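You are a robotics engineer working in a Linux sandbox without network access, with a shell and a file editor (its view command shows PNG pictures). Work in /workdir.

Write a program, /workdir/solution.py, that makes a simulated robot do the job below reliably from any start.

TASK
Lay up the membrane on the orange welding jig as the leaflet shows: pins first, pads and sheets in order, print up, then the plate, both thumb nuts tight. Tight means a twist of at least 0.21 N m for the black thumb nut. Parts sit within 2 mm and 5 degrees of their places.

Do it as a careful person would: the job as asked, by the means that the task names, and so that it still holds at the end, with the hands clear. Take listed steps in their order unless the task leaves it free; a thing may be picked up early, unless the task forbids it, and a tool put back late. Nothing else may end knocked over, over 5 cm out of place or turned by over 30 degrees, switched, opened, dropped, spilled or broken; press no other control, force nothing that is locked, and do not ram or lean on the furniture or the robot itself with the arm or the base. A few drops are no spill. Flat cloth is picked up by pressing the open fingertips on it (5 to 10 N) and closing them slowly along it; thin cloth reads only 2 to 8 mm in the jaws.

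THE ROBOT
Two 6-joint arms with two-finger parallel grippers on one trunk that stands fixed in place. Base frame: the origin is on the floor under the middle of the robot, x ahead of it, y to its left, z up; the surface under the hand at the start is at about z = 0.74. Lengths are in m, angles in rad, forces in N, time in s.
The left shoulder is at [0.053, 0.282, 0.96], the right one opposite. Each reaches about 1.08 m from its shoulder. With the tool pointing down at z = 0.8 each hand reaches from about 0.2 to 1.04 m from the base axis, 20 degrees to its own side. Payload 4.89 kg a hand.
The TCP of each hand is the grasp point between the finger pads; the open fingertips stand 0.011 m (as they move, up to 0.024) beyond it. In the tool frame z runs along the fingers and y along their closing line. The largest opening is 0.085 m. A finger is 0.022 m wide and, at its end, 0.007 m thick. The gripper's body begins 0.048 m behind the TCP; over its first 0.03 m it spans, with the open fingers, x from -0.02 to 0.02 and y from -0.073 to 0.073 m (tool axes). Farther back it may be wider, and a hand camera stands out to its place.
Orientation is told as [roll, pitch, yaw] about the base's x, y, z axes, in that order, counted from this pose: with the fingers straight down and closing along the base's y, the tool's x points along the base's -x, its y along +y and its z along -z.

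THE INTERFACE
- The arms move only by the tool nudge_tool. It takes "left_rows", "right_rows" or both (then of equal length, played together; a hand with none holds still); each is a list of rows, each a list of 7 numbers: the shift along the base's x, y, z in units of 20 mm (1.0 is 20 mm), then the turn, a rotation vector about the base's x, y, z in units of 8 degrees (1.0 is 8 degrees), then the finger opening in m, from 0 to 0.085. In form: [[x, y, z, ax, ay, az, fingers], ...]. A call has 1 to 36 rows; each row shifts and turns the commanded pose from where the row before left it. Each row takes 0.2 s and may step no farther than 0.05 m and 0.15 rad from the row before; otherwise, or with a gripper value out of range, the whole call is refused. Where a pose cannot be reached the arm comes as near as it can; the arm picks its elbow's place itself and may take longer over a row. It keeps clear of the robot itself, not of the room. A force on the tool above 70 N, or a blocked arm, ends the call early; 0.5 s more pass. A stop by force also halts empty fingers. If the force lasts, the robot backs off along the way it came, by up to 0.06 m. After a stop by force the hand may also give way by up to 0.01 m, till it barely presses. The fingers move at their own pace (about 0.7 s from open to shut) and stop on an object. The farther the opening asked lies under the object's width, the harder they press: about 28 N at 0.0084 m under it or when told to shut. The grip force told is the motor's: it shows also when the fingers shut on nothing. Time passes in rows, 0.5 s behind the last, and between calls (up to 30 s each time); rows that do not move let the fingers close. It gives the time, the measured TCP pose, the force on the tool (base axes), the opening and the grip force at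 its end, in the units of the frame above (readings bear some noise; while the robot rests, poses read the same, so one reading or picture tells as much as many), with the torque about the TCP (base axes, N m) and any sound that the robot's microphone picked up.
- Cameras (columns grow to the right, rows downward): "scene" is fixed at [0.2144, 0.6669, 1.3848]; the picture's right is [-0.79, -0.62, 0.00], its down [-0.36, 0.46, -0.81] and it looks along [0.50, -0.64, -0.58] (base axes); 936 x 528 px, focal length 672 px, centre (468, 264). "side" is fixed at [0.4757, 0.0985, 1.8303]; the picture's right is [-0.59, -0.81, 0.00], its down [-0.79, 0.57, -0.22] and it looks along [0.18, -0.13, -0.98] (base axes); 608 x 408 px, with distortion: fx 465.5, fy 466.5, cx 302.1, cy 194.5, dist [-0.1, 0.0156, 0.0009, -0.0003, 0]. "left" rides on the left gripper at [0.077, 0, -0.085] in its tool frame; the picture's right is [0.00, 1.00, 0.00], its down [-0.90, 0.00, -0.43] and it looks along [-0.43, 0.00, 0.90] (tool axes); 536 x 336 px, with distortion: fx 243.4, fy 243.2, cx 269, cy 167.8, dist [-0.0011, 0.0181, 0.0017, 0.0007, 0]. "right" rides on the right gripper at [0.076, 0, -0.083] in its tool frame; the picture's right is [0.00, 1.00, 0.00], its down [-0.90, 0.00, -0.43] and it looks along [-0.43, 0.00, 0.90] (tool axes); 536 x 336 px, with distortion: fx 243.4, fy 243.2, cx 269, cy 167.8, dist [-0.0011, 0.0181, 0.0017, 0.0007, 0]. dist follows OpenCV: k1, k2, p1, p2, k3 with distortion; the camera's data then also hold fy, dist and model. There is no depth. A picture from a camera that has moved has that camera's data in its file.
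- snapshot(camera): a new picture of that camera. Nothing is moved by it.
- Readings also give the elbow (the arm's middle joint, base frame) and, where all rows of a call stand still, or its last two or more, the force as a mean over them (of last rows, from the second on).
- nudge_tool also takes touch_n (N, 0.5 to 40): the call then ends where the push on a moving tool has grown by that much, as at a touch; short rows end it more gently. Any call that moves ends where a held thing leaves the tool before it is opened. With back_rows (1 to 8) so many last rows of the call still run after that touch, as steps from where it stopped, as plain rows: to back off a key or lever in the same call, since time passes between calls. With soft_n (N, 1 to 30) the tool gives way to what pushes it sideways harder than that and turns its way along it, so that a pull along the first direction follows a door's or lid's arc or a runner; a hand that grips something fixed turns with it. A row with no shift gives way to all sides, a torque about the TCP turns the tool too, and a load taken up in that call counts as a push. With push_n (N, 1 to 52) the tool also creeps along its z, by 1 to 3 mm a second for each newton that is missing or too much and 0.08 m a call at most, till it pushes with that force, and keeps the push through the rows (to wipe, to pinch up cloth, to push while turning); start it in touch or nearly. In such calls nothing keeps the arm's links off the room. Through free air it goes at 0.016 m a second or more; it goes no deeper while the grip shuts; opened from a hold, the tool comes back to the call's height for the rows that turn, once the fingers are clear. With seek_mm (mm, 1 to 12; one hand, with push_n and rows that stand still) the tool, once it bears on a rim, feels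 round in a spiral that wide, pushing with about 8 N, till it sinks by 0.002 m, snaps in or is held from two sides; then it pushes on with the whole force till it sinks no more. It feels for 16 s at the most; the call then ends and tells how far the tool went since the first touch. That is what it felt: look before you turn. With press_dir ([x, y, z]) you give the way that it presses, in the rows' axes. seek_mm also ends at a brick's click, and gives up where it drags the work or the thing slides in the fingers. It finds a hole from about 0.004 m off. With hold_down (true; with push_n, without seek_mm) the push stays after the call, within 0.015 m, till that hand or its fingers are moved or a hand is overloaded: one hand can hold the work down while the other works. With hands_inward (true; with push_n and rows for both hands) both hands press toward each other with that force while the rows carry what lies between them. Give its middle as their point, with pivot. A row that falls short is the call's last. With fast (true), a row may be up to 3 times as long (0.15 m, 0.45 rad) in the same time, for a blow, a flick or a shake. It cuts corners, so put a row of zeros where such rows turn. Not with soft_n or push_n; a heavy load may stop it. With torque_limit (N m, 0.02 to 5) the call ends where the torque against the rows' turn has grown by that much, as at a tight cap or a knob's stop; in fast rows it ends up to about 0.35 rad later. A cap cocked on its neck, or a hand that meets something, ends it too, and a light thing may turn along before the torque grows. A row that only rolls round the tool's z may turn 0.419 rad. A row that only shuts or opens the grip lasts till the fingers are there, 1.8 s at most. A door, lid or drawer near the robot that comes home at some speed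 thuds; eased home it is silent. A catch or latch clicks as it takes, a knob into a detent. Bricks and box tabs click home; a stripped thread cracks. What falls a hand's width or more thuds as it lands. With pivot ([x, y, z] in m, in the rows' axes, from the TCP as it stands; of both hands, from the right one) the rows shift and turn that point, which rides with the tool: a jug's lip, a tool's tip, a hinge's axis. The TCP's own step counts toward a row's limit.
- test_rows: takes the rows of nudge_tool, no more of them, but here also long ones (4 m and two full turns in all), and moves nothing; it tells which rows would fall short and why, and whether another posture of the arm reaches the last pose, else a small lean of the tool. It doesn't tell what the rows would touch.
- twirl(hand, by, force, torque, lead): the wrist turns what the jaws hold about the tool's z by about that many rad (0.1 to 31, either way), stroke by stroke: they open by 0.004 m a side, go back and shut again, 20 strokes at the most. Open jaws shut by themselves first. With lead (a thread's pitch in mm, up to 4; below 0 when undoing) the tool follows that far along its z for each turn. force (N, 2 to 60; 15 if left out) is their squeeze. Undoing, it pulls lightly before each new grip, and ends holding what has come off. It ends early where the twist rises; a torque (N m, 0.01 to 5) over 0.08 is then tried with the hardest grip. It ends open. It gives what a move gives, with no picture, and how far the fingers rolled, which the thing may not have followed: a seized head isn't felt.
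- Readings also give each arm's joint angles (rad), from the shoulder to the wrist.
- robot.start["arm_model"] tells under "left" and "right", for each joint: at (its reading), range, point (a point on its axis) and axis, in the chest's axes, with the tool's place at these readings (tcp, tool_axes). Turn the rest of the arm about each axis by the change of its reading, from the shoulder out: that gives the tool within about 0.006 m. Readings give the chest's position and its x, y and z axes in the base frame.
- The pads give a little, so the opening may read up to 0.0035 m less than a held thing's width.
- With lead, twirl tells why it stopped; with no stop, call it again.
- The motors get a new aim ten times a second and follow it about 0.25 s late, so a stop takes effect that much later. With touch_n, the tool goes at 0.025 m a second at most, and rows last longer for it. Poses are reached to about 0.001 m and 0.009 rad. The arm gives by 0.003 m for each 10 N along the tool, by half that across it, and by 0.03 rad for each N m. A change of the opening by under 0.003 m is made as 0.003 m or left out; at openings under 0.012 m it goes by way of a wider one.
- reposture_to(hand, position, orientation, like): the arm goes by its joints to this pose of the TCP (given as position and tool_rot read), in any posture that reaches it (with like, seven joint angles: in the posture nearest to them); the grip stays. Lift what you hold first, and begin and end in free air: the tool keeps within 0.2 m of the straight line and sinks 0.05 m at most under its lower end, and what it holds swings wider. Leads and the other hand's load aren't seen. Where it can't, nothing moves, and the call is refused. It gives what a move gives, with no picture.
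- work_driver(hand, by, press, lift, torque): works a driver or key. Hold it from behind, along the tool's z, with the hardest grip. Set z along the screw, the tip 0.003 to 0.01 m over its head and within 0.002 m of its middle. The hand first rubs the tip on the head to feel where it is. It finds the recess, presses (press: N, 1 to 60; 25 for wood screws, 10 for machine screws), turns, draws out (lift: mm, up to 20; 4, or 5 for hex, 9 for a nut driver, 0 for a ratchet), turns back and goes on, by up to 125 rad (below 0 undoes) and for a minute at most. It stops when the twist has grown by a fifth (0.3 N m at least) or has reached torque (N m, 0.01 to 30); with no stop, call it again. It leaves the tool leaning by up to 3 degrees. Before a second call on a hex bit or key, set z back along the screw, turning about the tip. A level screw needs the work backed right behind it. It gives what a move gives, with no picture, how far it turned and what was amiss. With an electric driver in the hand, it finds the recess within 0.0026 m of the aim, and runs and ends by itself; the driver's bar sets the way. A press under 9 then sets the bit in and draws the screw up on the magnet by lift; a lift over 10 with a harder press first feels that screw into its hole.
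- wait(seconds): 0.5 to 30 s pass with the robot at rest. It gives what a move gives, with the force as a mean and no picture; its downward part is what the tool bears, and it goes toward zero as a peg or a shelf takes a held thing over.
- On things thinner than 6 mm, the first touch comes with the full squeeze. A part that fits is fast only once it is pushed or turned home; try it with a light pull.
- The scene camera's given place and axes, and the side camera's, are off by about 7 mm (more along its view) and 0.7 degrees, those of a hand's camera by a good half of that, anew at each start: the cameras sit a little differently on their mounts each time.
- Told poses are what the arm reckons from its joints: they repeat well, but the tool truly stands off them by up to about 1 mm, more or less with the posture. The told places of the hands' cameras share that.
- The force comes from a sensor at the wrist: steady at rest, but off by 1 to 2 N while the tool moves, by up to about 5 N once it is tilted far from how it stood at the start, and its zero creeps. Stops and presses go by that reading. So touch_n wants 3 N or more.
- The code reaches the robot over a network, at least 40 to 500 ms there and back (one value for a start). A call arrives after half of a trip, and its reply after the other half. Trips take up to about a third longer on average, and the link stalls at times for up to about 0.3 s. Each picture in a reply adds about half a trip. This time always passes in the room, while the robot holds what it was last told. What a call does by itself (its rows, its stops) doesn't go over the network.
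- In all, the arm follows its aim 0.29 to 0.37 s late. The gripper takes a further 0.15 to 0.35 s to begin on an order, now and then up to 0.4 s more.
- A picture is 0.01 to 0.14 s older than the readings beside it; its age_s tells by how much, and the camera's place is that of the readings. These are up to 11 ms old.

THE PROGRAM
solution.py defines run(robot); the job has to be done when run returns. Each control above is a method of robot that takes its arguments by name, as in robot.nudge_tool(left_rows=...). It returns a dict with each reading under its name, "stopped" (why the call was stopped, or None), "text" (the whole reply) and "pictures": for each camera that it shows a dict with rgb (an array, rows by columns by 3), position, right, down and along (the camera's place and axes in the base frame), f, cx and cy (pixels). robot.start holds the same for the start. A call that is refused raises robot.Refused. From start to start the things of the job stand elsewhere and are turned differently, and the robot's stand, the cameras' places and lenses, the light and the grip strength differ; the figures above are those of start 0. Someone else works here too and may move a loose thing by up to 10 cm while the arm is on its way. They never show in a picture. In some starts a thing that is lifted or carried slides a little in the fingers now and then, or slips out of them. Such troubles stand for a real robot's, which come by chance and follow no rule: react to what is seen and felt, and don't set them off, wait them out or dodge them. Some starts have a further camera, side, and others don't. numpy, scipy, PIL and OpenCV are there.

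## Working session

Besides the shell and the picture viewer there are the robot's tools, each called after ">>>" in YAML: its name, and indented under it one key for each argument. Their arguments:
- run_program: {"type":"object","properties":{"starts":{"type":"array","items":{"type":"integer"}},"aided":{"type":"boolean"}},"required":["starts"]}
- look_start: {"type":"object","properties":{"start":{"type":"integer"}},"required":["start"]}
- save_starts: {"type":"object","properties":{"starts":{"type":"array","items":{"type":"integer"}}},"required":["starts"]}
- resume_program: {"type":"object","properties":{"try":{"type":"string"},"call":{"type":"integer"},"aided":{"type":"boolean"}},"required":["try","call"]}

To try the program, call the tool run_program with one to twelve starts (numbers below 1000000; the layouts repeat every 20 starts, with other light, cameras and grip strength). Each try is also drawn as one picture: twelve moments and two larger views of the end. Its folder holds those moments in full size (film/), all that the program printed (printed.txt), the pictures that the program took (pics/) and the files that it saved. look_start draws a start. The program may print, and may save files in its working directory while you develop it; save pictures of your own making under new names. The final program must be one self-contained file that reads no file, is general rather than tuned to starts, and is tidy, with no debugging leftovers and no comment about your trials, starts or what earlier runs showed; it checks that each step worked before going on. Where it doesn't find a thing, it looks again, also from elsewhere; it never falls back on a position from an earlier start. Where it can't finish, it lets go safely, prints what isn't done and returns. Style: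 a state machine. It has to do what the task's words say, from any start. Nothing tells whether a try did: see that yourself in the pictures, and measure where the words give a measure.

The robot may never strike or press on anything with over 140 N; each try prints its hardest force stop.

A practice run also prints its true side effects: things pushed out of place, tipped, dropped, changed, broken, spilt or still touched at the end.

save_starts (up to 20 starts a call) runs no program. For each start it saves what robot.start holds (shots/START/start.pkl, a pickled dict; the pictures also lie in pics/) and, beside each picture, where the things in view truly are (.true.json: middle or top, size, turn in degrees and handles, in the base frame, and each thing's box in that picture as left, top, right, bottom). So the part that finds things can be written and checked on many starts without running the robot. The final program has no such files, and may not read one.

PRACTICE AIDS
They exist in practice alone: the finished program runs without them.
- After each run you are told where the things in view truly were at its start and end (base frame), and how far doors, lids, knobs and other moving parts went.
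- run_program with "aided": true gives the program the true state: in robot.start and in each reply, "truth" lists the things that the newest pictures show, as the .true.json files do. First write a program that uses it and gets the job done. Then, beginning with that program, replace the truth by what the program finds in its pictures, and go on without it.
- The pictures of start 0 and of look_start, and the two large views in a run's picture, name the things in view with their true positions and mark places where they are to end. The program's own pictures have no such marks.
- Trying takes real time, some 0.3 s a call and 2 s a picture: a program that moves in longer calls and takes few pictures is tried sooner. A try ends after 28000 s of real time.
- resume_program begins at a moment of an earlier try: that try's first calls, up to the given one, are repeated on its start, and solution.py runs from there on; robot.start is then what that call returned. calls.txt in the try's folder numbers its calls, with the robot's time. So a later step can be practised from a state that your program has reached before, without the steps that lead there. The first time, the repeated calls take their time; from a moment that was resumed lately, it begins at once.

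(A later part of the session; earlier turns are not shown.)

>>> run_program:
  starts: [306,316,301,307]
  aided: true

```text
start 306: the program ran to its end; ended at 562 s after 298 calls; force stops 0; side effects: none; picture: runs/034_start306/film.png
truly, at the start (base frame, m): silicone pad middle [0.832, 0.264, 0.769], turned -89.0 degrees; green circuit sheet middle [0.914, -0.328, 0.768], turned -91.0 degrees; yellow spacer sheet middle [0.914, 0.26, 0.768], turned -89.0 degrees; white circuit sheet middle [0.75, -0.326, 0.768], turned -91.0 degrees; blue face sheet middle [0.75, 0.262, 0.768], turned -89.0 degrees; silicone pad middle [0.832, -0.33, 0.769], turned -91.0 degrees; pressure plate middle [0.944, -0.077, 0.744], turned -96.0 degrees; register pin middle [0.968, 0.098, 0.754], turned -165.0 degrees; register pin middle [0.88, -0.033, 0.758], turned -90.0 degrees; register pin middle [0.837, -0.147, 0.754], turned 34.0 degrees; black thumb nut middle [0.977, 0.14, 0.749], turned -12.0 degrees; black thumb nut middle [0.815, -0.2, 0.749], turned 144.0 degrees
truly, at the end (base frame, m): silicone pad middle [0.832, 0.264, 0.769], turned -89.0 degrees; green circuit sheet middle [0.914, -0.328, 0.768], turned -91.0 degrees; yellow spacer sheet middle [0.914, 0.26, 0.768], turned -89.0 degrees; white circuit sheet middle [0.75, -0.326, 0.768], turned -91.0 degrees; blue face sheet middle [0.75, 0.262, 0.768], turned -89.0 degrees; silicone pad middle [0.841, -0.107, 0.75], turned -80.0 degrees; pressure plate middle [0.944, -0.077, 0.744], turned -96.0 degrees; register pin middle [0.782, 0.05, 0.77], turned 45.0 degrees; register pin middle [0.758, 0.05, 0.77], turned 70.0 degrees; register pin middle [0.77, -0.114, 0.77], turned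 84.0 degrees; black thumb nut middle [0.977, 0.14, 0.749], turned -12.0 degrees; black thumb nut middle [0.815, -0.203, 0.749], turned 150.0 degrees; keycap middle [0.767, 0.47, 0.751], turned -85.0 degrees; keycap middle [0.765, 0.524, 0.751], turned -91.0 degrees; keycap middle [0.765, 0.574, 0.751], turned -93.0 degrees; keycap middle [0.766, 0.623, 0.751], turned -90.0 degrees
[3] shove: the pad can be neither gripped nor shoved
[3] shove: the pad can be neither gripped nor shoved
[3] shove: the pad can be neither gripped nor shoved
[3] shove: the pad can be neither gripped nor shoved
[3] shove: the pad can be neither gripped nor shoved
[3] shove: the pad can be neither gripped nor shoved
[3] Not done: pad, green, yellow, white, blue, pad, plate, nut, nut
steps 3 t 562 cpu 93 injected 1

start 316: the program ran to its end; ended at 1298 s after 596 calls; force stops 0; side effects: none; picture: runs/034_start316/film.png
truly, at the start (base frame, m): silicone pad middle [0.732, 0.414, 0.769], turned -89.0 degrees; green circuit sheet middle [0.814, -0.178, 0.768], turned -91.0 degrees; yellow spacer sheet middle [0.814, 0.41, 0.768], turned -89.0 degrees; white circuit sheet middle [0.65, -0.176, 0.768], turned -91.0 degrees; blue face sheet middle [0.65, 0.412, 0.768], turned -89.0 degrees; silicone pad middle [0.732, -0.18, 0.769], turned -91.0 degrees; pressure plate middle [0.86, 0.106, 0.744], turned -86.0 degrees; register pin middle [0.775, 0.205, 0.754], turned 169.0 degrees; register pin middle [0.78, 0.117, 0.758], turned -90.0 degrees; register pin middle [0.78, 0.075, 0.758], turned -90.0 degrees; black thumb nut middle [0.786, 0.014, 0.749], turned -79.0 degrees; keycap middle [0.667, 0.62, 0.751], turned -85.0 degrees; keycap middle [0.714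, 0.622, 0.751], turned -91.0 degrees; keycap middle [0.765, 0.623, 0.751], turned -88.0 degrees; keycap middle [0.665, 0.674, 0.751], turned -91.0 degrees; keycap middle [0.716, 0.673, 0.751], turned -94.0 degrees
truly, at the end (base frame, m): silicone pad middle [0.67, 0.117, 0.776], turned -90.0 degrees; green circuit sheet middle [0.67, 0.117, 0.771], turned -90.0 degrees; yellow spacer sheet middle [0.67, 0.117, 0.772], turned -90.0 degrees; white circuit sheet middle [0.67, 0.117, 0.773], turned -90.0 degrees; blue face sheet middle [0.67, 0.117, 0.774], turned -90.0 degrees; silicone pad middle [0.67, 0.117, 0.769], turned -90.0 degrees; pressure plate middle [0.86, 0.106, 0.744], turned -86.0 degrees; register pin middle [0.682, 0.199, 0.771], turned -162.0 degrees; register pin middle [0.67, 0.035, 0.77], turned -121.0 degrees; register pin middle [0.658, 0.199, 0.771], turned -41.0 degrees; black thumb nut middle [0.732, 0.459, 0.749], turned 87.0 degrees; black thumb nut middle [0.786, 0.014, 0.749], turned -79.0 degrees; keycap middle [0.667, 0.62, 0.751], turned -85.0 degrees; keycap tray middle [0.74, 0.697, 0.745], turned -90.0 degrees
[9] Not done: plate, nut, nut
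steps 9 t 1298 cpu 175 injected 5

start 301: the program ran to its end; ended at 1130 s after 632 calls; force stops 0; side effects: none; picture: runs/034_start301/film.png
truly, at the start (base frame, m): silicone pad middle [0.632, 0.314, 0.769], turned -89.0 degrees; green circuit sheet middle [0.714, -0.278, 0.768], turned -91.0 degrees; yellow spacer sheet middle [0.714, 0.31, 0.768], turned -89.0 degrees; white circuit sheet middle [0.55, -0.276, 0.768], turned -91.0 degrees; blue face sheet middle [0.55, 0.312, 0.768], turned -89.0 degrees; silicone pad middle [0.632, -0.28, 0.769], turned -91.0 degrees; pressure plate middle [0.76, 0.015, 0.744], turned -92.0 degrees; register pin middle [0.68, 0.059, 0.758], turned -90.0 degrees; register pin middle [0.702, 0.025, 0.754], turned 26.0 degrees; register pin middle [0.488, -0.024, 0.754], turned -21.0 degrees; black thumb nut middle [0.805, 0.235, 0.749], turned 113.0 degrees; black thumb nut middle [0.399, -0.318, 0.749], turned -126.0 degrees; keycap middle [0.713, 0.521, 0.751], turned -88.0 degrees; leaflet middle [0.907, -0.023, 0.873], turned -90.0 degrees; keycap middle [0.665, 0.523, 0.751], turned -88.0 degrees; keycap middle [0.614, 0.522, 0.751], turned -91.0 degrees
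truly, at the end (base frame, m): silicone pad middle [0.57, 0.018, 0.769], turned -90.0 degrees; green circuit sheet middle [0.57, 0.017, 0.771], turned -90.0 degrees; yellow spacer sheet middle [0.57, 0.017, 0.772], turned -90.0 degrees; white circuit sheet middle [0.57, 0.017, 0.773], turned -90.0 degrees; blue face sheet middle [0.57, 0.017, 0.774], turned -90.0 degrees; silicone pad middle [0.64, -0.068, 0.749], turned -90.0 degrees; pressure plate middle [0.76, 0.015, 0.744], turned -92.0 degrees; register pin middle [0.582, 0.1, 0.77], turned -110.0 degrees; register pin middle [0.558, 0.099, 0.77], turned 56.0 degrees; register pin middle [0.57, -0.065, 0.77], turned -169.0 degrees; black thumb nut middle [0.805, 0.235, 0.749], turned 113.0 degrees; black thumb nut middle [0.399, -0.318, 0.749], turned -126.0 degrees; keycap middle [0.567, 0.52, 0.751], turned -85.0 degrees; keycap middle [0.565, 0.574, 0.751], turned -91.0 degrees; keycap middle [0.614, 0.522, 0.751], turned -91.0 degrees; keycap middle [0.565, 0.624, 0.751], turned -93.0 degrees
[0] insert_pin: the right arm was stopped in row 8 (right hand): the held thing left the tool; the commanded pose 
[0] inspect: the pin is not where it seemed to be
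[8] shove: the pad can be neither gripped nor shoved
[8] shove: the pad can be neither gripped nor shoved
[8] shove: the pad can be neither gripped nor shoved
[8] shove: the pad can be neither gripped nor shoved
[8] shove: the pad can be neither gripped nor shoved
[8] shove: the pad can be neither gripped nor shoved
[8] shove: the pad can be neither gripped nor shoved
[8] Not done: pad, plate, nut, nut
steps 8 t 1130 cpu 250 injected 5

start 307: the program ran to its end; ended at 1993 s after 930 calls; force stops 0; side effects: none; picture: runs/034_start307/film.png
truly, at the start (base frame, m): silicone pad middle [0.732, 0.314, 0.769], turned -89.0 degrees; green circuit sheet middle [0.814, -0.278, 0.768], turned -91.0 degrees; yellow spacer sheet middle [0.814, 0.31, 0.768], turned -89.0 degrees; white circuit sheet middle [0.65, -0.276, 0.768], turned -91.0 degrees; blue face sheet middle [0.65, 0.312, 0.768], turned -89.0 degrees; silicone pad middle [0.732, -0.28, 0.769], turned -91.0 degrees; pressure plate middle [0.86, 0.017, 0.744], turned -91.0 degrees; register pin middle [0.797, 0.129, 0.754], turned 156.0 degrees; register pin middle [0.78, 0.017, 0.758], turned -90.0 degrees; register pin middle [0.766, -0.085, 0.754], turned 175.0 degrees; black thumb nut middle [0.485, 0.358, 0.749], turned -142.0 degrees; black thumb nut middle [0.804, -0.067, 0.749], turned 179.0 degrees; keycap middle [0.667, 0.52, 0.751], turned -85.0 degrees; keycap middle [0.714, 0.522, 0.751], turned -91.0 degrees; keycap middle [0.665, 0.574, 0.751], turned -91.0 degrees; keycap middle [0.765, 0.523, 0.751], turned -88.0 degrees
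truly, at the end (base frame, m): silicone pad middle [0.736, -0.026, 0.751], turned -81.0 degrees; green circuit sheet middle [0.67, 0.017, 0.771], turned -90.0 degrees; yellow spacer sheet middle [0.67, 0.018, 0.772], turned -90.0 degrees; white circuit sheet middle [0.67, 0.017, 0.773], turned -90.0 degrees; blue face sheet middle [0.67, 0.017, 0.774], turned -90.0 degrees; silicone pad middle [0.67, 0.018, 0.769], turned -90.0 degrees; pressure plate middle [0.86, 0.017, 0.744], turned -91.0 degrees; register pin middle [0.682, 0.099, 0.77], turned 126.0 degrees; register pin middle [0.658, 0.099, 0.771], turned -37.0 degrees; register pin middle [0.67, -0.065, 0.77], turned -135.0 degrees; black thumb nut middle [0.485, 0.358, 0.749], turned -142.0 degrees; black thumb nut middle [0.804, -0.067, 0.749], turned 179.0 degrees; keycap middle [0.667, 0.52, 0.751], turned -85.0 degrees; keycap middle [0.665, 0.574, 0.751], turned -91.0 degrees; keycap middle [0.665, 0.624, 0.751], turned -93.0 degrees; keycap middle [0.714, 0.522, 0.751], turned -91.0 degrees
[3] carry_layer: the right arm was stopped in row 4 (right hand): the held thing left the tool; the commanded pose
[3] pick: the pad is not in the jaws
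[3] pick: the pad is not in the jaws
[3] pick: the pad is not in the jaws
[8] pick: the pad is not in the jaws
[8] carry_layer: the right arm was stopped in row 3 (right hand): the held thing left the tool; the commanded pose
[8] carry_layer: the left arm was stopped in row 3 (left hand): the held thing left the tool; the commanded pose i
[8] carry_layer: the right arm was stopped in row 3 (right hand): the held thing left the tool; the commanded pose
[8] pick: the pad is not in the jaws
[8] pick: the pad is not in the jaws
[8] pick: the pad is not in the jaws
[8] pick: the pad is not in the jaws
[8] Not done: pad, plate, nut, nut
steps 8 t 1993 cpu 289 injected 5
```

```bash
cd /workdir && ls dev dev/src && wc -l dev/src/*.py && cat dev/build.sh
```

```text
dev:
build.sh
collect1.py
data.py
debug.py
e1.py
e2.py
e3.py
e4.py
e5.py
e6.py
inj1.py
inj2.py
inj3.py
inj4.py
inj5.py
inj6.py
lib0.py
m1.py
m2.py
m3.py
mont.py
probe1.py
skip.txt
src
src_v1
src_v2
src_v3
src_v4
src_v5
src_v6
t_drag.py
vis0.py
x1.py
x2.py
x3.py
x4.py

dev/src:
a_head.py
b_view.py
c_fit.py
d_find.py
e_bench.py
f_arm.py
g_plan.py
h_job.py
  253 dev/src/a_head.py
   78 dev/src/b_view.py
  134 dev/src/c_fit.py
  473 dev/src/d_find.py
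  167 dev/src/e_bench.py
  148 dev/src/f_arm.py
  305 dev/src/g_plan.py
  497 dev/src/h_job.py
 2055 total
#!/bin/bash
# dev/build.sh [final | dev EXTRA.py ...]  -> solution.py
cd /workdir
cat dev/src/[a-h]_*.py > solution.py
if [ "$1" != final ]; then
cat dev/debug.py >> solution.py
shift; for f in "$@"; do cat $f >> solution.py; done
fi
python3 -m pyflakes solution.py 2>/dev/null || python3 -m py_compile solution.py
```

```bash
cd /workdir && cat dev/src/a_head.py dev/src/b_view.py dev/src/c_fit.py
```

```text
"""Lay up the membrane stack on the welding jig.

A state machine (class Job) finds the jig, calibrates both hand cameras on it, surveys the
bench and then works through the leaflet: three pins, pad, green, yellow, white and blue
sheet, pad, plate and two thumb nuts.  Lengths are in m, angles in rad, forces in N.
"""
import re
from copy import copy
from dataclasses import dataclass, field, replace
from functools import lru_cache
from itertools import islice, product

import cv2
import numpy as np
from scipy import ndimage
from scipy.spatial.transform import Rotation

BENCH = 0.74                        # height of the bench as told; refined by touch

# The jig, in its own frame: origin on the bench under its middle, y along the bed.
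BASE_SIZE = (0.110, 0.290, 0.012)
BED_SIZE = (0.044, 0.250, 0.028)
BUSHINGS = ((0.0, -0.082), (0.012, 0.082), (-0.012, 0.082))
STUDS = ((0.0, 0.108), (0.0, -0.108))
STUD_SIZE = (0.008, 0.008, 0.059)
SCREWS = ((0.045, 0.135), (-0.045, 0.135), (0.045, -0.135), (-0.045, -0.135))
SCREW_RADIUS = 0.0037
LABEL = (-0.040, 0.0164, 0.121)     # its middle's x, its width and its length
PIN_SEAT = 0.016                    # height of a seated pin's foot

# The parts. Each has its origin in the middle of its underside and lies as it will on the jig.
SIZES = {'pin': (0.010, 0.010, 0.029), 'nut': (0.030, 0.030, 0.017),
         'pad': (0.050, 0.250, 0.003), 'plate': (0.050, 0.250, 0.008),
         'green': (0.050, 0.250, 0.001), 'yellow': (0.050, 0.250, 0.001),
         'white': (0.050, 0.250, 0.001), 'blue': (0.050, 0.250, 0.001)}
LEAFLET = ('pin', 'pin', 'pin', 'pad', 'green', 'yellow', 'white', 'blue', 'pad', 'plate', 'nut', 'nut')
SHEETS = ('green', 'yellow', 'blue', 'white')
LAYERS = ('pad', *SHEETS, 'plate')
PROFILES = {'pin': ((0.005, 0.0), (0.005, 0.0225), (0.0045, 0.025), (0.0027, 0.029)),      # radius and height
            'nut': ((0.009, 0.0), (0.0145, 0.005), (0.0145, 0.017))}
NUT_LEAN = 0.75                     # at which a nut rests on its boss and its rim
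PIN_TIP_RADIUS, BORE_RADIUS = 0.003, 0.004
PIN_HOLE_RADIUS, STUD_HOLE_RADIUS = 0.0056, 0.0052

# What else stands on the bench.
RACK_HEIGHT, RACK_BARS, RACK_OVERHANG = 0.028, (-0.075, 0.0, 0.075), 0.042
HOLDER_SIZE = (0.030, 0.126, 0.010)
BOARD_SIZE, BOARD_SLOPE = (0.330, 0.420, 0.004), 0.95       # the leaflet's sloping board

# Colours as log(red / green) and log(blue / green).
HUES = {'mat': (-0.42, -0.18), 'grey': (0.0, -0.02), 'jig': (0.60, -0.33), 'pad': (0.80, -0.20),
        'green': (-0.83, -0.30), 'yellow': (0.15, -0.94), 'blue': (-0.65, 0.55)}

UP = np.array([0.0, 0.0, 1.0])
FINGERS_DOWN = np.diag([-1.0, 1.0, -1.0])
WIDE_OPEN, FINGER_WIDTH = 0.085, 0.022
NEAREST_X = 0.20                    # a hand keeps this far in front of the trunk,
NEAREST_REACH = 0.24                # and this far out from its shoulder


class Trouble(Exception):
    """A step did not work."""


# ---------------------------------------------------------------- geometry

def turn(vector):
    return Rotation.from_rotvec(vector).as_matrix()


def turn_vector(matrix):
    return Rotation.from_matrix(matrix).as_rotvec()


def unit(vector):
    return vector / np.linalg.norm(vector, axis=-1, keepdims=True)


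def wrap(angle, period=2 * np.pi):
    return (angle + period / 2) % period - period / 2


class Pose:
    """A place p and axes R; calling it maps points from its own frame."""

    def __init__(self, p=(0, 0, 0), R=None):
        self.p = np.array(p, float)
        self.R = np.eye(3) if R is None else R

    @classmethod
    def flat(cls, x, y, z, yaw=0.0):
        return cls((x, y, z), turn(yaw * UP))

    def __call__(self, points):
        return np.asarray(points, float) @ self.R.T + self.p

    def __mul__(self, other):
        return Pose(self(other.p), self.R @ other.R)

    def inverse(self):
        return Pose(-self.R.T @ self.p, self.R.T)

    def shifted(self, shift):
        return Pose(self.p + shift, self.R)

    def nudged(self, step):
        """Shifted by step[:3] and turned by step[3:], both in its own axes."""
        return self * Pose(step[:3], turn(step[3:6]))

    def swung(self, vector, pivot):
        """Turned by a rotation vector about a point."""
        return Pose(pivot, turn(vector)) * self.shifted(-pivot)

    def tipped(self, angle):
        return self * Pose(R=turn((angle, 0, 0)))

    def toward(self, other, share):
        return Pose(self.p + share * (other.p - self.p), self.R @ turn(share * turn_vector(self.R.T @ other.R)))

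    def near(self, other, distance, angle):
        return np.linalg.norm(other.p - self.p) < distance and np.linalg.norm(turn_vector(self.R.T @ other.R)) < angle

    @property
    def yaw(self):
        return np.arctan2(-self.R[0, 1], self.R[1, 1])

    @property
    def tilt(self):
        return np.arccos(np.clip(self.R[2, 2], -1, 1))

    @property
    def hinge(self):
        """The yaw of a level frame that has this pose's z axis once it is tipped by the tilt."""
        return np.arctan2(self.R[0, 2], -self.R[1, 2])


def tool_axes(yaw, lean=(0.0, 0.0)):
    """Fingers down, turned by yaw, then leaned by a level rotation vector."""
    return turn([lean[0], lean[1], 0.0]) @ turn(yaw * UP) @ FINGERS_DOWN


def split_axes(R):
    """The inverse of tool_axes: [yaw, lean x, lean y]."""
    axis = np.cross(-UP, R[:, 2])
    sine = np.linalg.norm(axis)
    lean = axis * (np.arctan2(sine, -R[2, 2]) / sine) if sine > 1e-9 else np.zeros(3)
    return np.array([Pose(R=turn(-lean) @ R).yaw, lean[0], lean[1]])


def corners(x, y, z):
    return np.array([(a, b, c) for a in x for b in y for c in z], float)


def discs(*profile):
    """Points on level circles about the z axis, each given by its radius and its height."""
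    angles = np.arange(16) * np.pi / 8
    return np.array([(radius * np.cos(a), radius * np.sin(a), z) for radius, z in profile for a in angles])


@dataclass(eq=False)
class Box:
    """A box that stands on the origin of its pose: a part, or something to keep clear of."""
    kind: str
    pose: Pose
    size: tuple = None
    placed: bool = False

    def __post_init__(self):
        self.size = np.array(SIZES[self.kind] if self.size is None else self.size, float)

    @classmethod
    def about(cls, kind, middle):
        return cls(kind, middle * Pose((0, 0, -SIZES[kind][2] / 2)))

    @property
    def middle(self):
        return self.pose(self.size * UP / 2)

    @property
    def top(self):
        return self.corners()[:, 2].max()

    @property
    def upright(self):
        return self.pose.tilt < 0.1

    def corners(self, margin=0.0):
        x, y, z = self.size / (2, 2, 1) + margin
        return self.pose(corners((-x, x), (-y, y), (0.0, z)))

    def hull(self):
        """Points that span its shape."""
        return self.pose(discs((0, 0), *PROFILES[self.kind])) if self.kind in PROFILES else self.corners()

    def gap(self, *others):
        """At least how far it is from the nearest of other boxes."""
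        return gaps(self.corners()[None], self.pose.R, others).min()

    def coincides(self, other):
        """Whether two parts can only be sightings of the same thing."""
        if self.kind in LAYERS:
            alike = self.kind == other.kind or {self.kind, other.kind} == {'white', 'plate'}
            return alike and not other.placed and other.covers(self.middle)
        distance = np.linalg.norm((self.middle - other.middle) * (1, 1, self.kind != other.kind))
        return other.kind in PROFILES and distance < 0.42 * (self.size[0] + other.size[0])

    def covers(self, points, margin=0.0):
        """Whether points lie over it."""
        plan = self.pose.inverse()(np.asarray(points) * (1, 1, 0) + self.middle * UP)[..., :2]
        return np.all(abs(plan) < self.size[:2] / 2 + margin, -1)


def fingertip(opening):
    """How far the fingertips stand beyond the TCP."""
    return np.interp(opening, [0.01, 0.02, 0.03, 0.05, 0.066, 0.085],
                     [0.0243, 0.0241, 0.0237, 0.0211, 0.0172, 0.011])


@lru_cache
def hand_pieces(opening):
    """The gripper as convex pieces in the tool frame, each given by 8 corners."""
    tip, y = fingertip(opening), opening / 2

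    def piece(near, far):
        return np.vstack([corners((-x, x), ys, (z,)) for x, ys, z in (near, far)])

    finger = [piece((0.011, (y, y + 0.007), tip), (0.011, (y, y + 0.008), tip - 0.038)),
              piece((0.008, (y, y + 0.011), tip - 0.007), (0.008, (y, y + 0.018), tip - 0.036)),
              piece((0.015, (y + 0.002, y + 0.018), tip - 0.036),
                    (0.020, (0.6 * y, y + 0.036), tip - 0.062)),
              piece((0.020, (0.6 * y, y + 0.036), tip - 0.062), (0.020, (0.0, 0.070), -0.078))]
    palm = piece((0.020, (-0.03, 0.03), -0.048), (0.038, (-0.04, 0.04), -0.078))
    return np.array(finger + [p * (1, -1, 1) for p in finger] + [palm])


UPPER_HAND = np.array([corners((0.030, 0.100), (-0.030, 0.030), (-0.125, -0.066)),      # the camera
                       corners((-0.045, 0.045), (-0.050, 0.050), (-0.140, -0.078)),
                       corners((-0.060, 0.060), (-0.060, 0.060), (-0.300, -0.140))])


def hand_solids(tool, opening):
    return tool(np.vstack([hand_pieces(opening), UPPER_HAND]))


def gaps(solids, axes, boxes):
    """For each box, at least how far it is from convex solids whose edges run near these axes."""
    own = np.array([box.pose.R.T for box in boxes])
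    crossed = np.cross(own[:, :, None], axes.T).reshape(-1, 9, 3)
    lines = unit(np.concatenate([own, np.broadcast_to(axes.T, own.shape), crossed + 1e-6 * UP], 1))
    middle = np.einsum('blk,bk->bl', lines, [box.middle for box in boxes])
    half = np.einsum('blk,bk->bl', abs(lines @ own.transpose(0, 2, 1)), [box.size / 2 for box in boxes])
    along = (solids @ lines.reshape(-1, 3).T).reshape(*solids.shape[:2], *middle.shape) - middle
    return (np.maximum(along.min(1), -along.max(1)) - half).max(2).min(0)


# ---------------------------------------------------------------- pictures

class View:
    """A picture from a hand camera, with the correction of that camera's mounting."""

    def __init__(self, picture, tool, opening, mounting):
        self.rgb = picture['rgb'].astype(np.float32)
        u, _, vt = np.linalg.svd(np.array([picture[k] for k in ('right', 'down', 'along')]).T)
        self.told = Pose(picture['position'], u @ vt)
        self.focal = np.array([picture['f'], picture.get('fy', picture['f'])])
        self.centre = np.array([picture['cx'], picture['cy']])
        self.dist = np.array(picture.get('dist', np.zeros(5)), float)
        self.tool, self.opening = tool, opening
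        self.remount(mounting)

    def remount(self, mounting):
        self.camera = self.told.nudged(mounting)
        self.clear = np.zeros(self.rgb.shape[:2], np.float32)
        self.clear[3:-1, 1:-1] = 1
        for piece in hand_pieces(self.opening):
            self.cover(self.clear, self.tool(piece))
        self.clear = cv2.erode(self.clear, np.ones((5, 5), np.uint8))

    def nudged(self, change):
        other = copy(self)
        other.camera = self.camera.nudged(change)
        return other

    def without(self, boxes):
        """The same view, blind wherever one of the boxes shows."""
        other = copy(self)
        other.clear = self.clear.copy()
        for box in boxes:
            self.cover(other.clear, box.corners(0.001))
        return other

    def project(self, points):
        q = (np.asarray(points, float) - self.camera.p) @ self.camera.R
        depth = np.maximum(q[..., 2], 1e-3)
        x, y = np.clip(q[..., 0] / depth, -9, 9), np.clip(q[..., 1] / depth, -9, 9)
        r2 = np.minimum(x * x + y * y, 2.0)
        k1, k2, p1, p2, k3 = self.dist
        gain = 1 + r2 * (k1 + r2 * (k2 + r2 * k3))
        return self.centre + self.focal * np.stack(
            [x * gain + 2 * p1 * x * y + p2 * (r2 + 2 * x * x),
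             y * gain + 2 * p2 * x * y + p1 * (r2 + 2 * y * y)], -1)

    def pixel_size(self, point):
        return np.linalg.norm(point - self.camera.p) / self.focal[0]

    def faces(self, points, slant=1.6):
        """Whether it looks down on points steeply enough."""
        sight = points - self.camera.p
        return np.hypot(sight[..., 0], sight[..., 1]) < -slant * sight[..., 2]

    def colours(self, points):
        """The colours of those of a two-dimensional array of points that are in view."""
        pixels = self.project(points)
        return self.sample(self.rgb, pixels)[self.sample(self.clear, pixels) > 0.99]

    def shows(self, point):
        return self.faces(point, 1.2) and len(self.colours([[point]])) > 0

    def cover(self, mask, points):
        """Strike a convex solid, as far as it is in front of the camera, out of a mask."""
        between = (points + np.linspace(0, 1, 12)[:, None, None, None] * (points[:, None] - points)).reshape(-1, 3)
        q = (between - self.camera.p) @ self.camera.R
        between = between[np.hypot(q[:, 0], q[:, 1]) < 4 * q[:, 2]]
        if len(between):
            cv2.fillConvexPoly(mask, cv2.convexHull(np.round(self.project(between)).astype(np.int32)), 0)

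    @staticmethod
    def sample(image, pixels):
        """Values of an image at a two-dimensional array of pixel places."""
        pixels = pixels.astype(np.float32)
        return cv2.remap(image, pixels[..., 0], pixels[..., 1], cv2.INTER_LINEAR)


# ---------------------------------------------------------------- fitting outlines to pictures
# An outline is an array of rows [point, tangent]; seen from above, its inside lies on the left.

def ring(x, y, z, radius, count=14):
    angle = np.arange(count) * 2 * np.pi / count
    c, s, zero = np.cos(angle), np.sin(angle), np.zeros(count)
    return np.stack([x + radius * c, y + radius * s, z + zero, -s, c, zero], -1)


def rectangle(x, y, z, width, length, step=0.004):
    rows = []
    for tx, ty in ((0, 1), (-1, 0), (0, -1), (1, 0)):
        half = (length if ty else width) / 2 - 0.003
        for along in np.linspace(-half, half, int(2 * half / step) + 2):
            rows.append([x + ty * width / 2 + tx * along, y - tx * length / 2 + ty * along, z, tx, ty, 0])
    return np.array(rows)


def hole(outline):
    return outline * (1, 1, 1, -1, -1, -1)


def sharp_edges(outline, eye, depth):
    """Those top edges of a solid that show no side face, of this depth, to the eye."""
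    sight = eye - outline[:, :3]
    return outline[depth * np.sum(sight * np.cross(outline[:, 3:], UP), 1) < 0.0004 * sight[:, 2]]


def trace(view, away, outline, pose, reach):
    """Look for an edge within reach pixels of each point of an outline.

    The image away grows across the edge; with three channels, it is about zero inside.
    """
    at = view.project(pose(outline[:, :3]))
    along = unit(view.project(pose(outline[:, :3] + 1e-4 * outline[:, 3:])) - at + 1e-9)
    out = along[:, ::-1] * (-1, 1)
    steps = np.arange(-reach - 2, reach + 2.1, 0.5)
    lines = at[:, None] + steps[:, None] * out[:, None]
    profile = sum(view.sample(away, lines + k * along[:, None]) for k in (-1, 0, 1)) / 3
    rise = ndimage.gaussian_filter1d(profile, 1.5, axis=1, order=1, mode='nearest')
    if away.ndim == 3:
        beyond = np.minimum(np.arange(len(steps)) + 4, len(steps) - 1)
        rise = np.sum(rise * unit(profile[:, beyond] + 1e-3), -1)
    nearness = (abs(steps) <= reach) / (1 + 0.5 * (steps / reach) ** 2)
    best = np.clip(np.argmax(rise * nearness, 1), 1, len(steps) - 2)
    before, peak, after = (rise[np.arange(len(best)), best + k] for k in (-1, 0, 1))
    offset = steps[best] + np.clip((before - after) / np.minimum(before + after - 2 * peak, -1e-9), -2, 2) / 4
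    seen = view.sample(view.clear, lines).min(1) > 0.99
    strength = np.where(seen & (peak > 0.9 * np.maximum(before, after)), np.clip(peak / 4 - 0.2, 0, 1), 0)
    return at + offset[:, None] * out, out, strength, seen


@dataclass
class Fit:
    pose: Pose
    mounting: np.ndarray        # what the cameras have to be nudged by
    share: float                # how much of the outline in view lies on an edge
    count: int                  # how many of its points do


def fit_outline(sights, pose, spread, mounting_spread=(0,) * 6, reaches=(5, 3, 2, 2), bleed=0.05):
    """Fit a pose to sights: each is a view, an image as trace takes it, and an outline.

    The spreads tell how far the pose (in its own axes) and the cameras may be off, and bleed by
    how many pixels all edges may seem grown or shrunk.
    """
    spread = np.r_[spread, mounting_spread, bleed]
    free = np.flatnonzero(spread)
    change = np.zeros(13)

    def misses(change):
        moved = pose.nudged(change[:6])
        return change[12] + np.concatenate([
            np.sum((view.nudged(change[6:12]).project(moved(outline[:, :3])) - place) * out, 1)
            for (view, _, outline), (place, out, _, _) in zip(sights, edges)])

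    for reach in reaches:
        edges = [trace(view.nudged(change[6:12]), away, outline, pose.nudged(change[:6]), reach)
                 for view, away, outline in sights]
        strength = np.concatenate([edge[2] for edge in edges])
        start, miss = change.copy(), misses(change)
        slopes = np.array([(misses(change + 1e-3 * spread * np.eye(13)[k]) - miss) * 1e3 for k in free])
        for scale in reach * np.array([1, 0.7, 0.5, 0.35, 0.3, 0.3]):
            left = miss + (change - start)[free] / spread[free] @ slopes
            weighted = slopes * strength / (1 + (left / scale) ** 2) ** 2
            pull = weighted @ left + change[free] / spread[free]
            change[free] -= np.linalg.solve(weighted @ slopes.T + np.eye(len(free)), pull) * spread[free]
    good = int(np.sum((abs(misses(change)) < 0.8) & (strength > 0.2)))
    seen = sum(edge[3].sum() for edge in edges)
    return Fit(pose.nudged(change[:6]), change[6:12], good / max(seen, 1), good)


# ---------------------------------------------------------------- fitting silhouettes to pictures

COMPASS = discs((1.0, 0.0))[:, :2] @ turn(0.05 * UP)[:2, :2]


def contrast(view, evidence, solids, band):
    """For each convex solid, from -1 to 1: the evidence in a band inside its silhouette, less that outside."""
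    pixels = view.project(solids)
    hull = np.take_along_axis(pixels, np.argmax(pixels @ COMPASS.T, 1)[..., None], 1)
    edge = np.roll(hull, -1, 1) - hull
    length = np.linalg.norm(edge, axis=-1)
    inward = unit(edge[..., ::-1] * (-1, 1) + 1e-9) * band / view.pixel_size(solids[0].mean(0))
    along = hull[:, :, None] + edge[:, :, None] * ((np.arange(9) + 0.5) / 9)[:, None]
    depth = inward[:, :, None] * np.tile([0.25, 0.6, 1.0], 3)[:, None]
    inside, outside = (view.sample(evidence, places.reshape(len(solids), -1, 2)).reshape(*length.shape, -1).mean(-1)
                       for places in (along + depth, along - depth))
    return np.sum((inside - outside) * length, 1) / (2 * length.sum(1) + 1e-6)


def fit_silhouettes(clues, part, spread, count=160):
    """The best score and pose of a part that a random search finds, within a spread about its middle.

    Each clue is a view, an image of evidence, points that span a solid in the part's frame, and a band.
    """
    middle = Pose(part.middle, part.pose.R)
    half = part.size * UP / 2
    clues = [(view, evidence * view.clear, points - half, band) for view, evidence, points, band in clues]

    def scores(steps):
        axes, places = middle.R @ turn(steps[:, 3:]), middle(steps[:, None, :3])
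        return sum(contrast(view, evidence, points @ axes.transpose(0, 2, 1) + places, band)
                   for view, evidence, points, band in clues) / len({clue[0] for clue in clues})

    random = np.random.default_rng(0)
    mean, covariance = np.zeros(6), np.diag(np.square(spread))
    for _ in range(9):
        steps = np.vstack([mean, random.multivariate_normal(mean, covariance, count)])
        best = steps[np.argsort(-scores(steps))[:count // 8]]
        mean, covariance = best.mean(0), 0.7 * np.cov(best.T) + 0.3 * covariance
    return scores(mean[None])[0], middle.nudged(mean) * Pose(-half)
```

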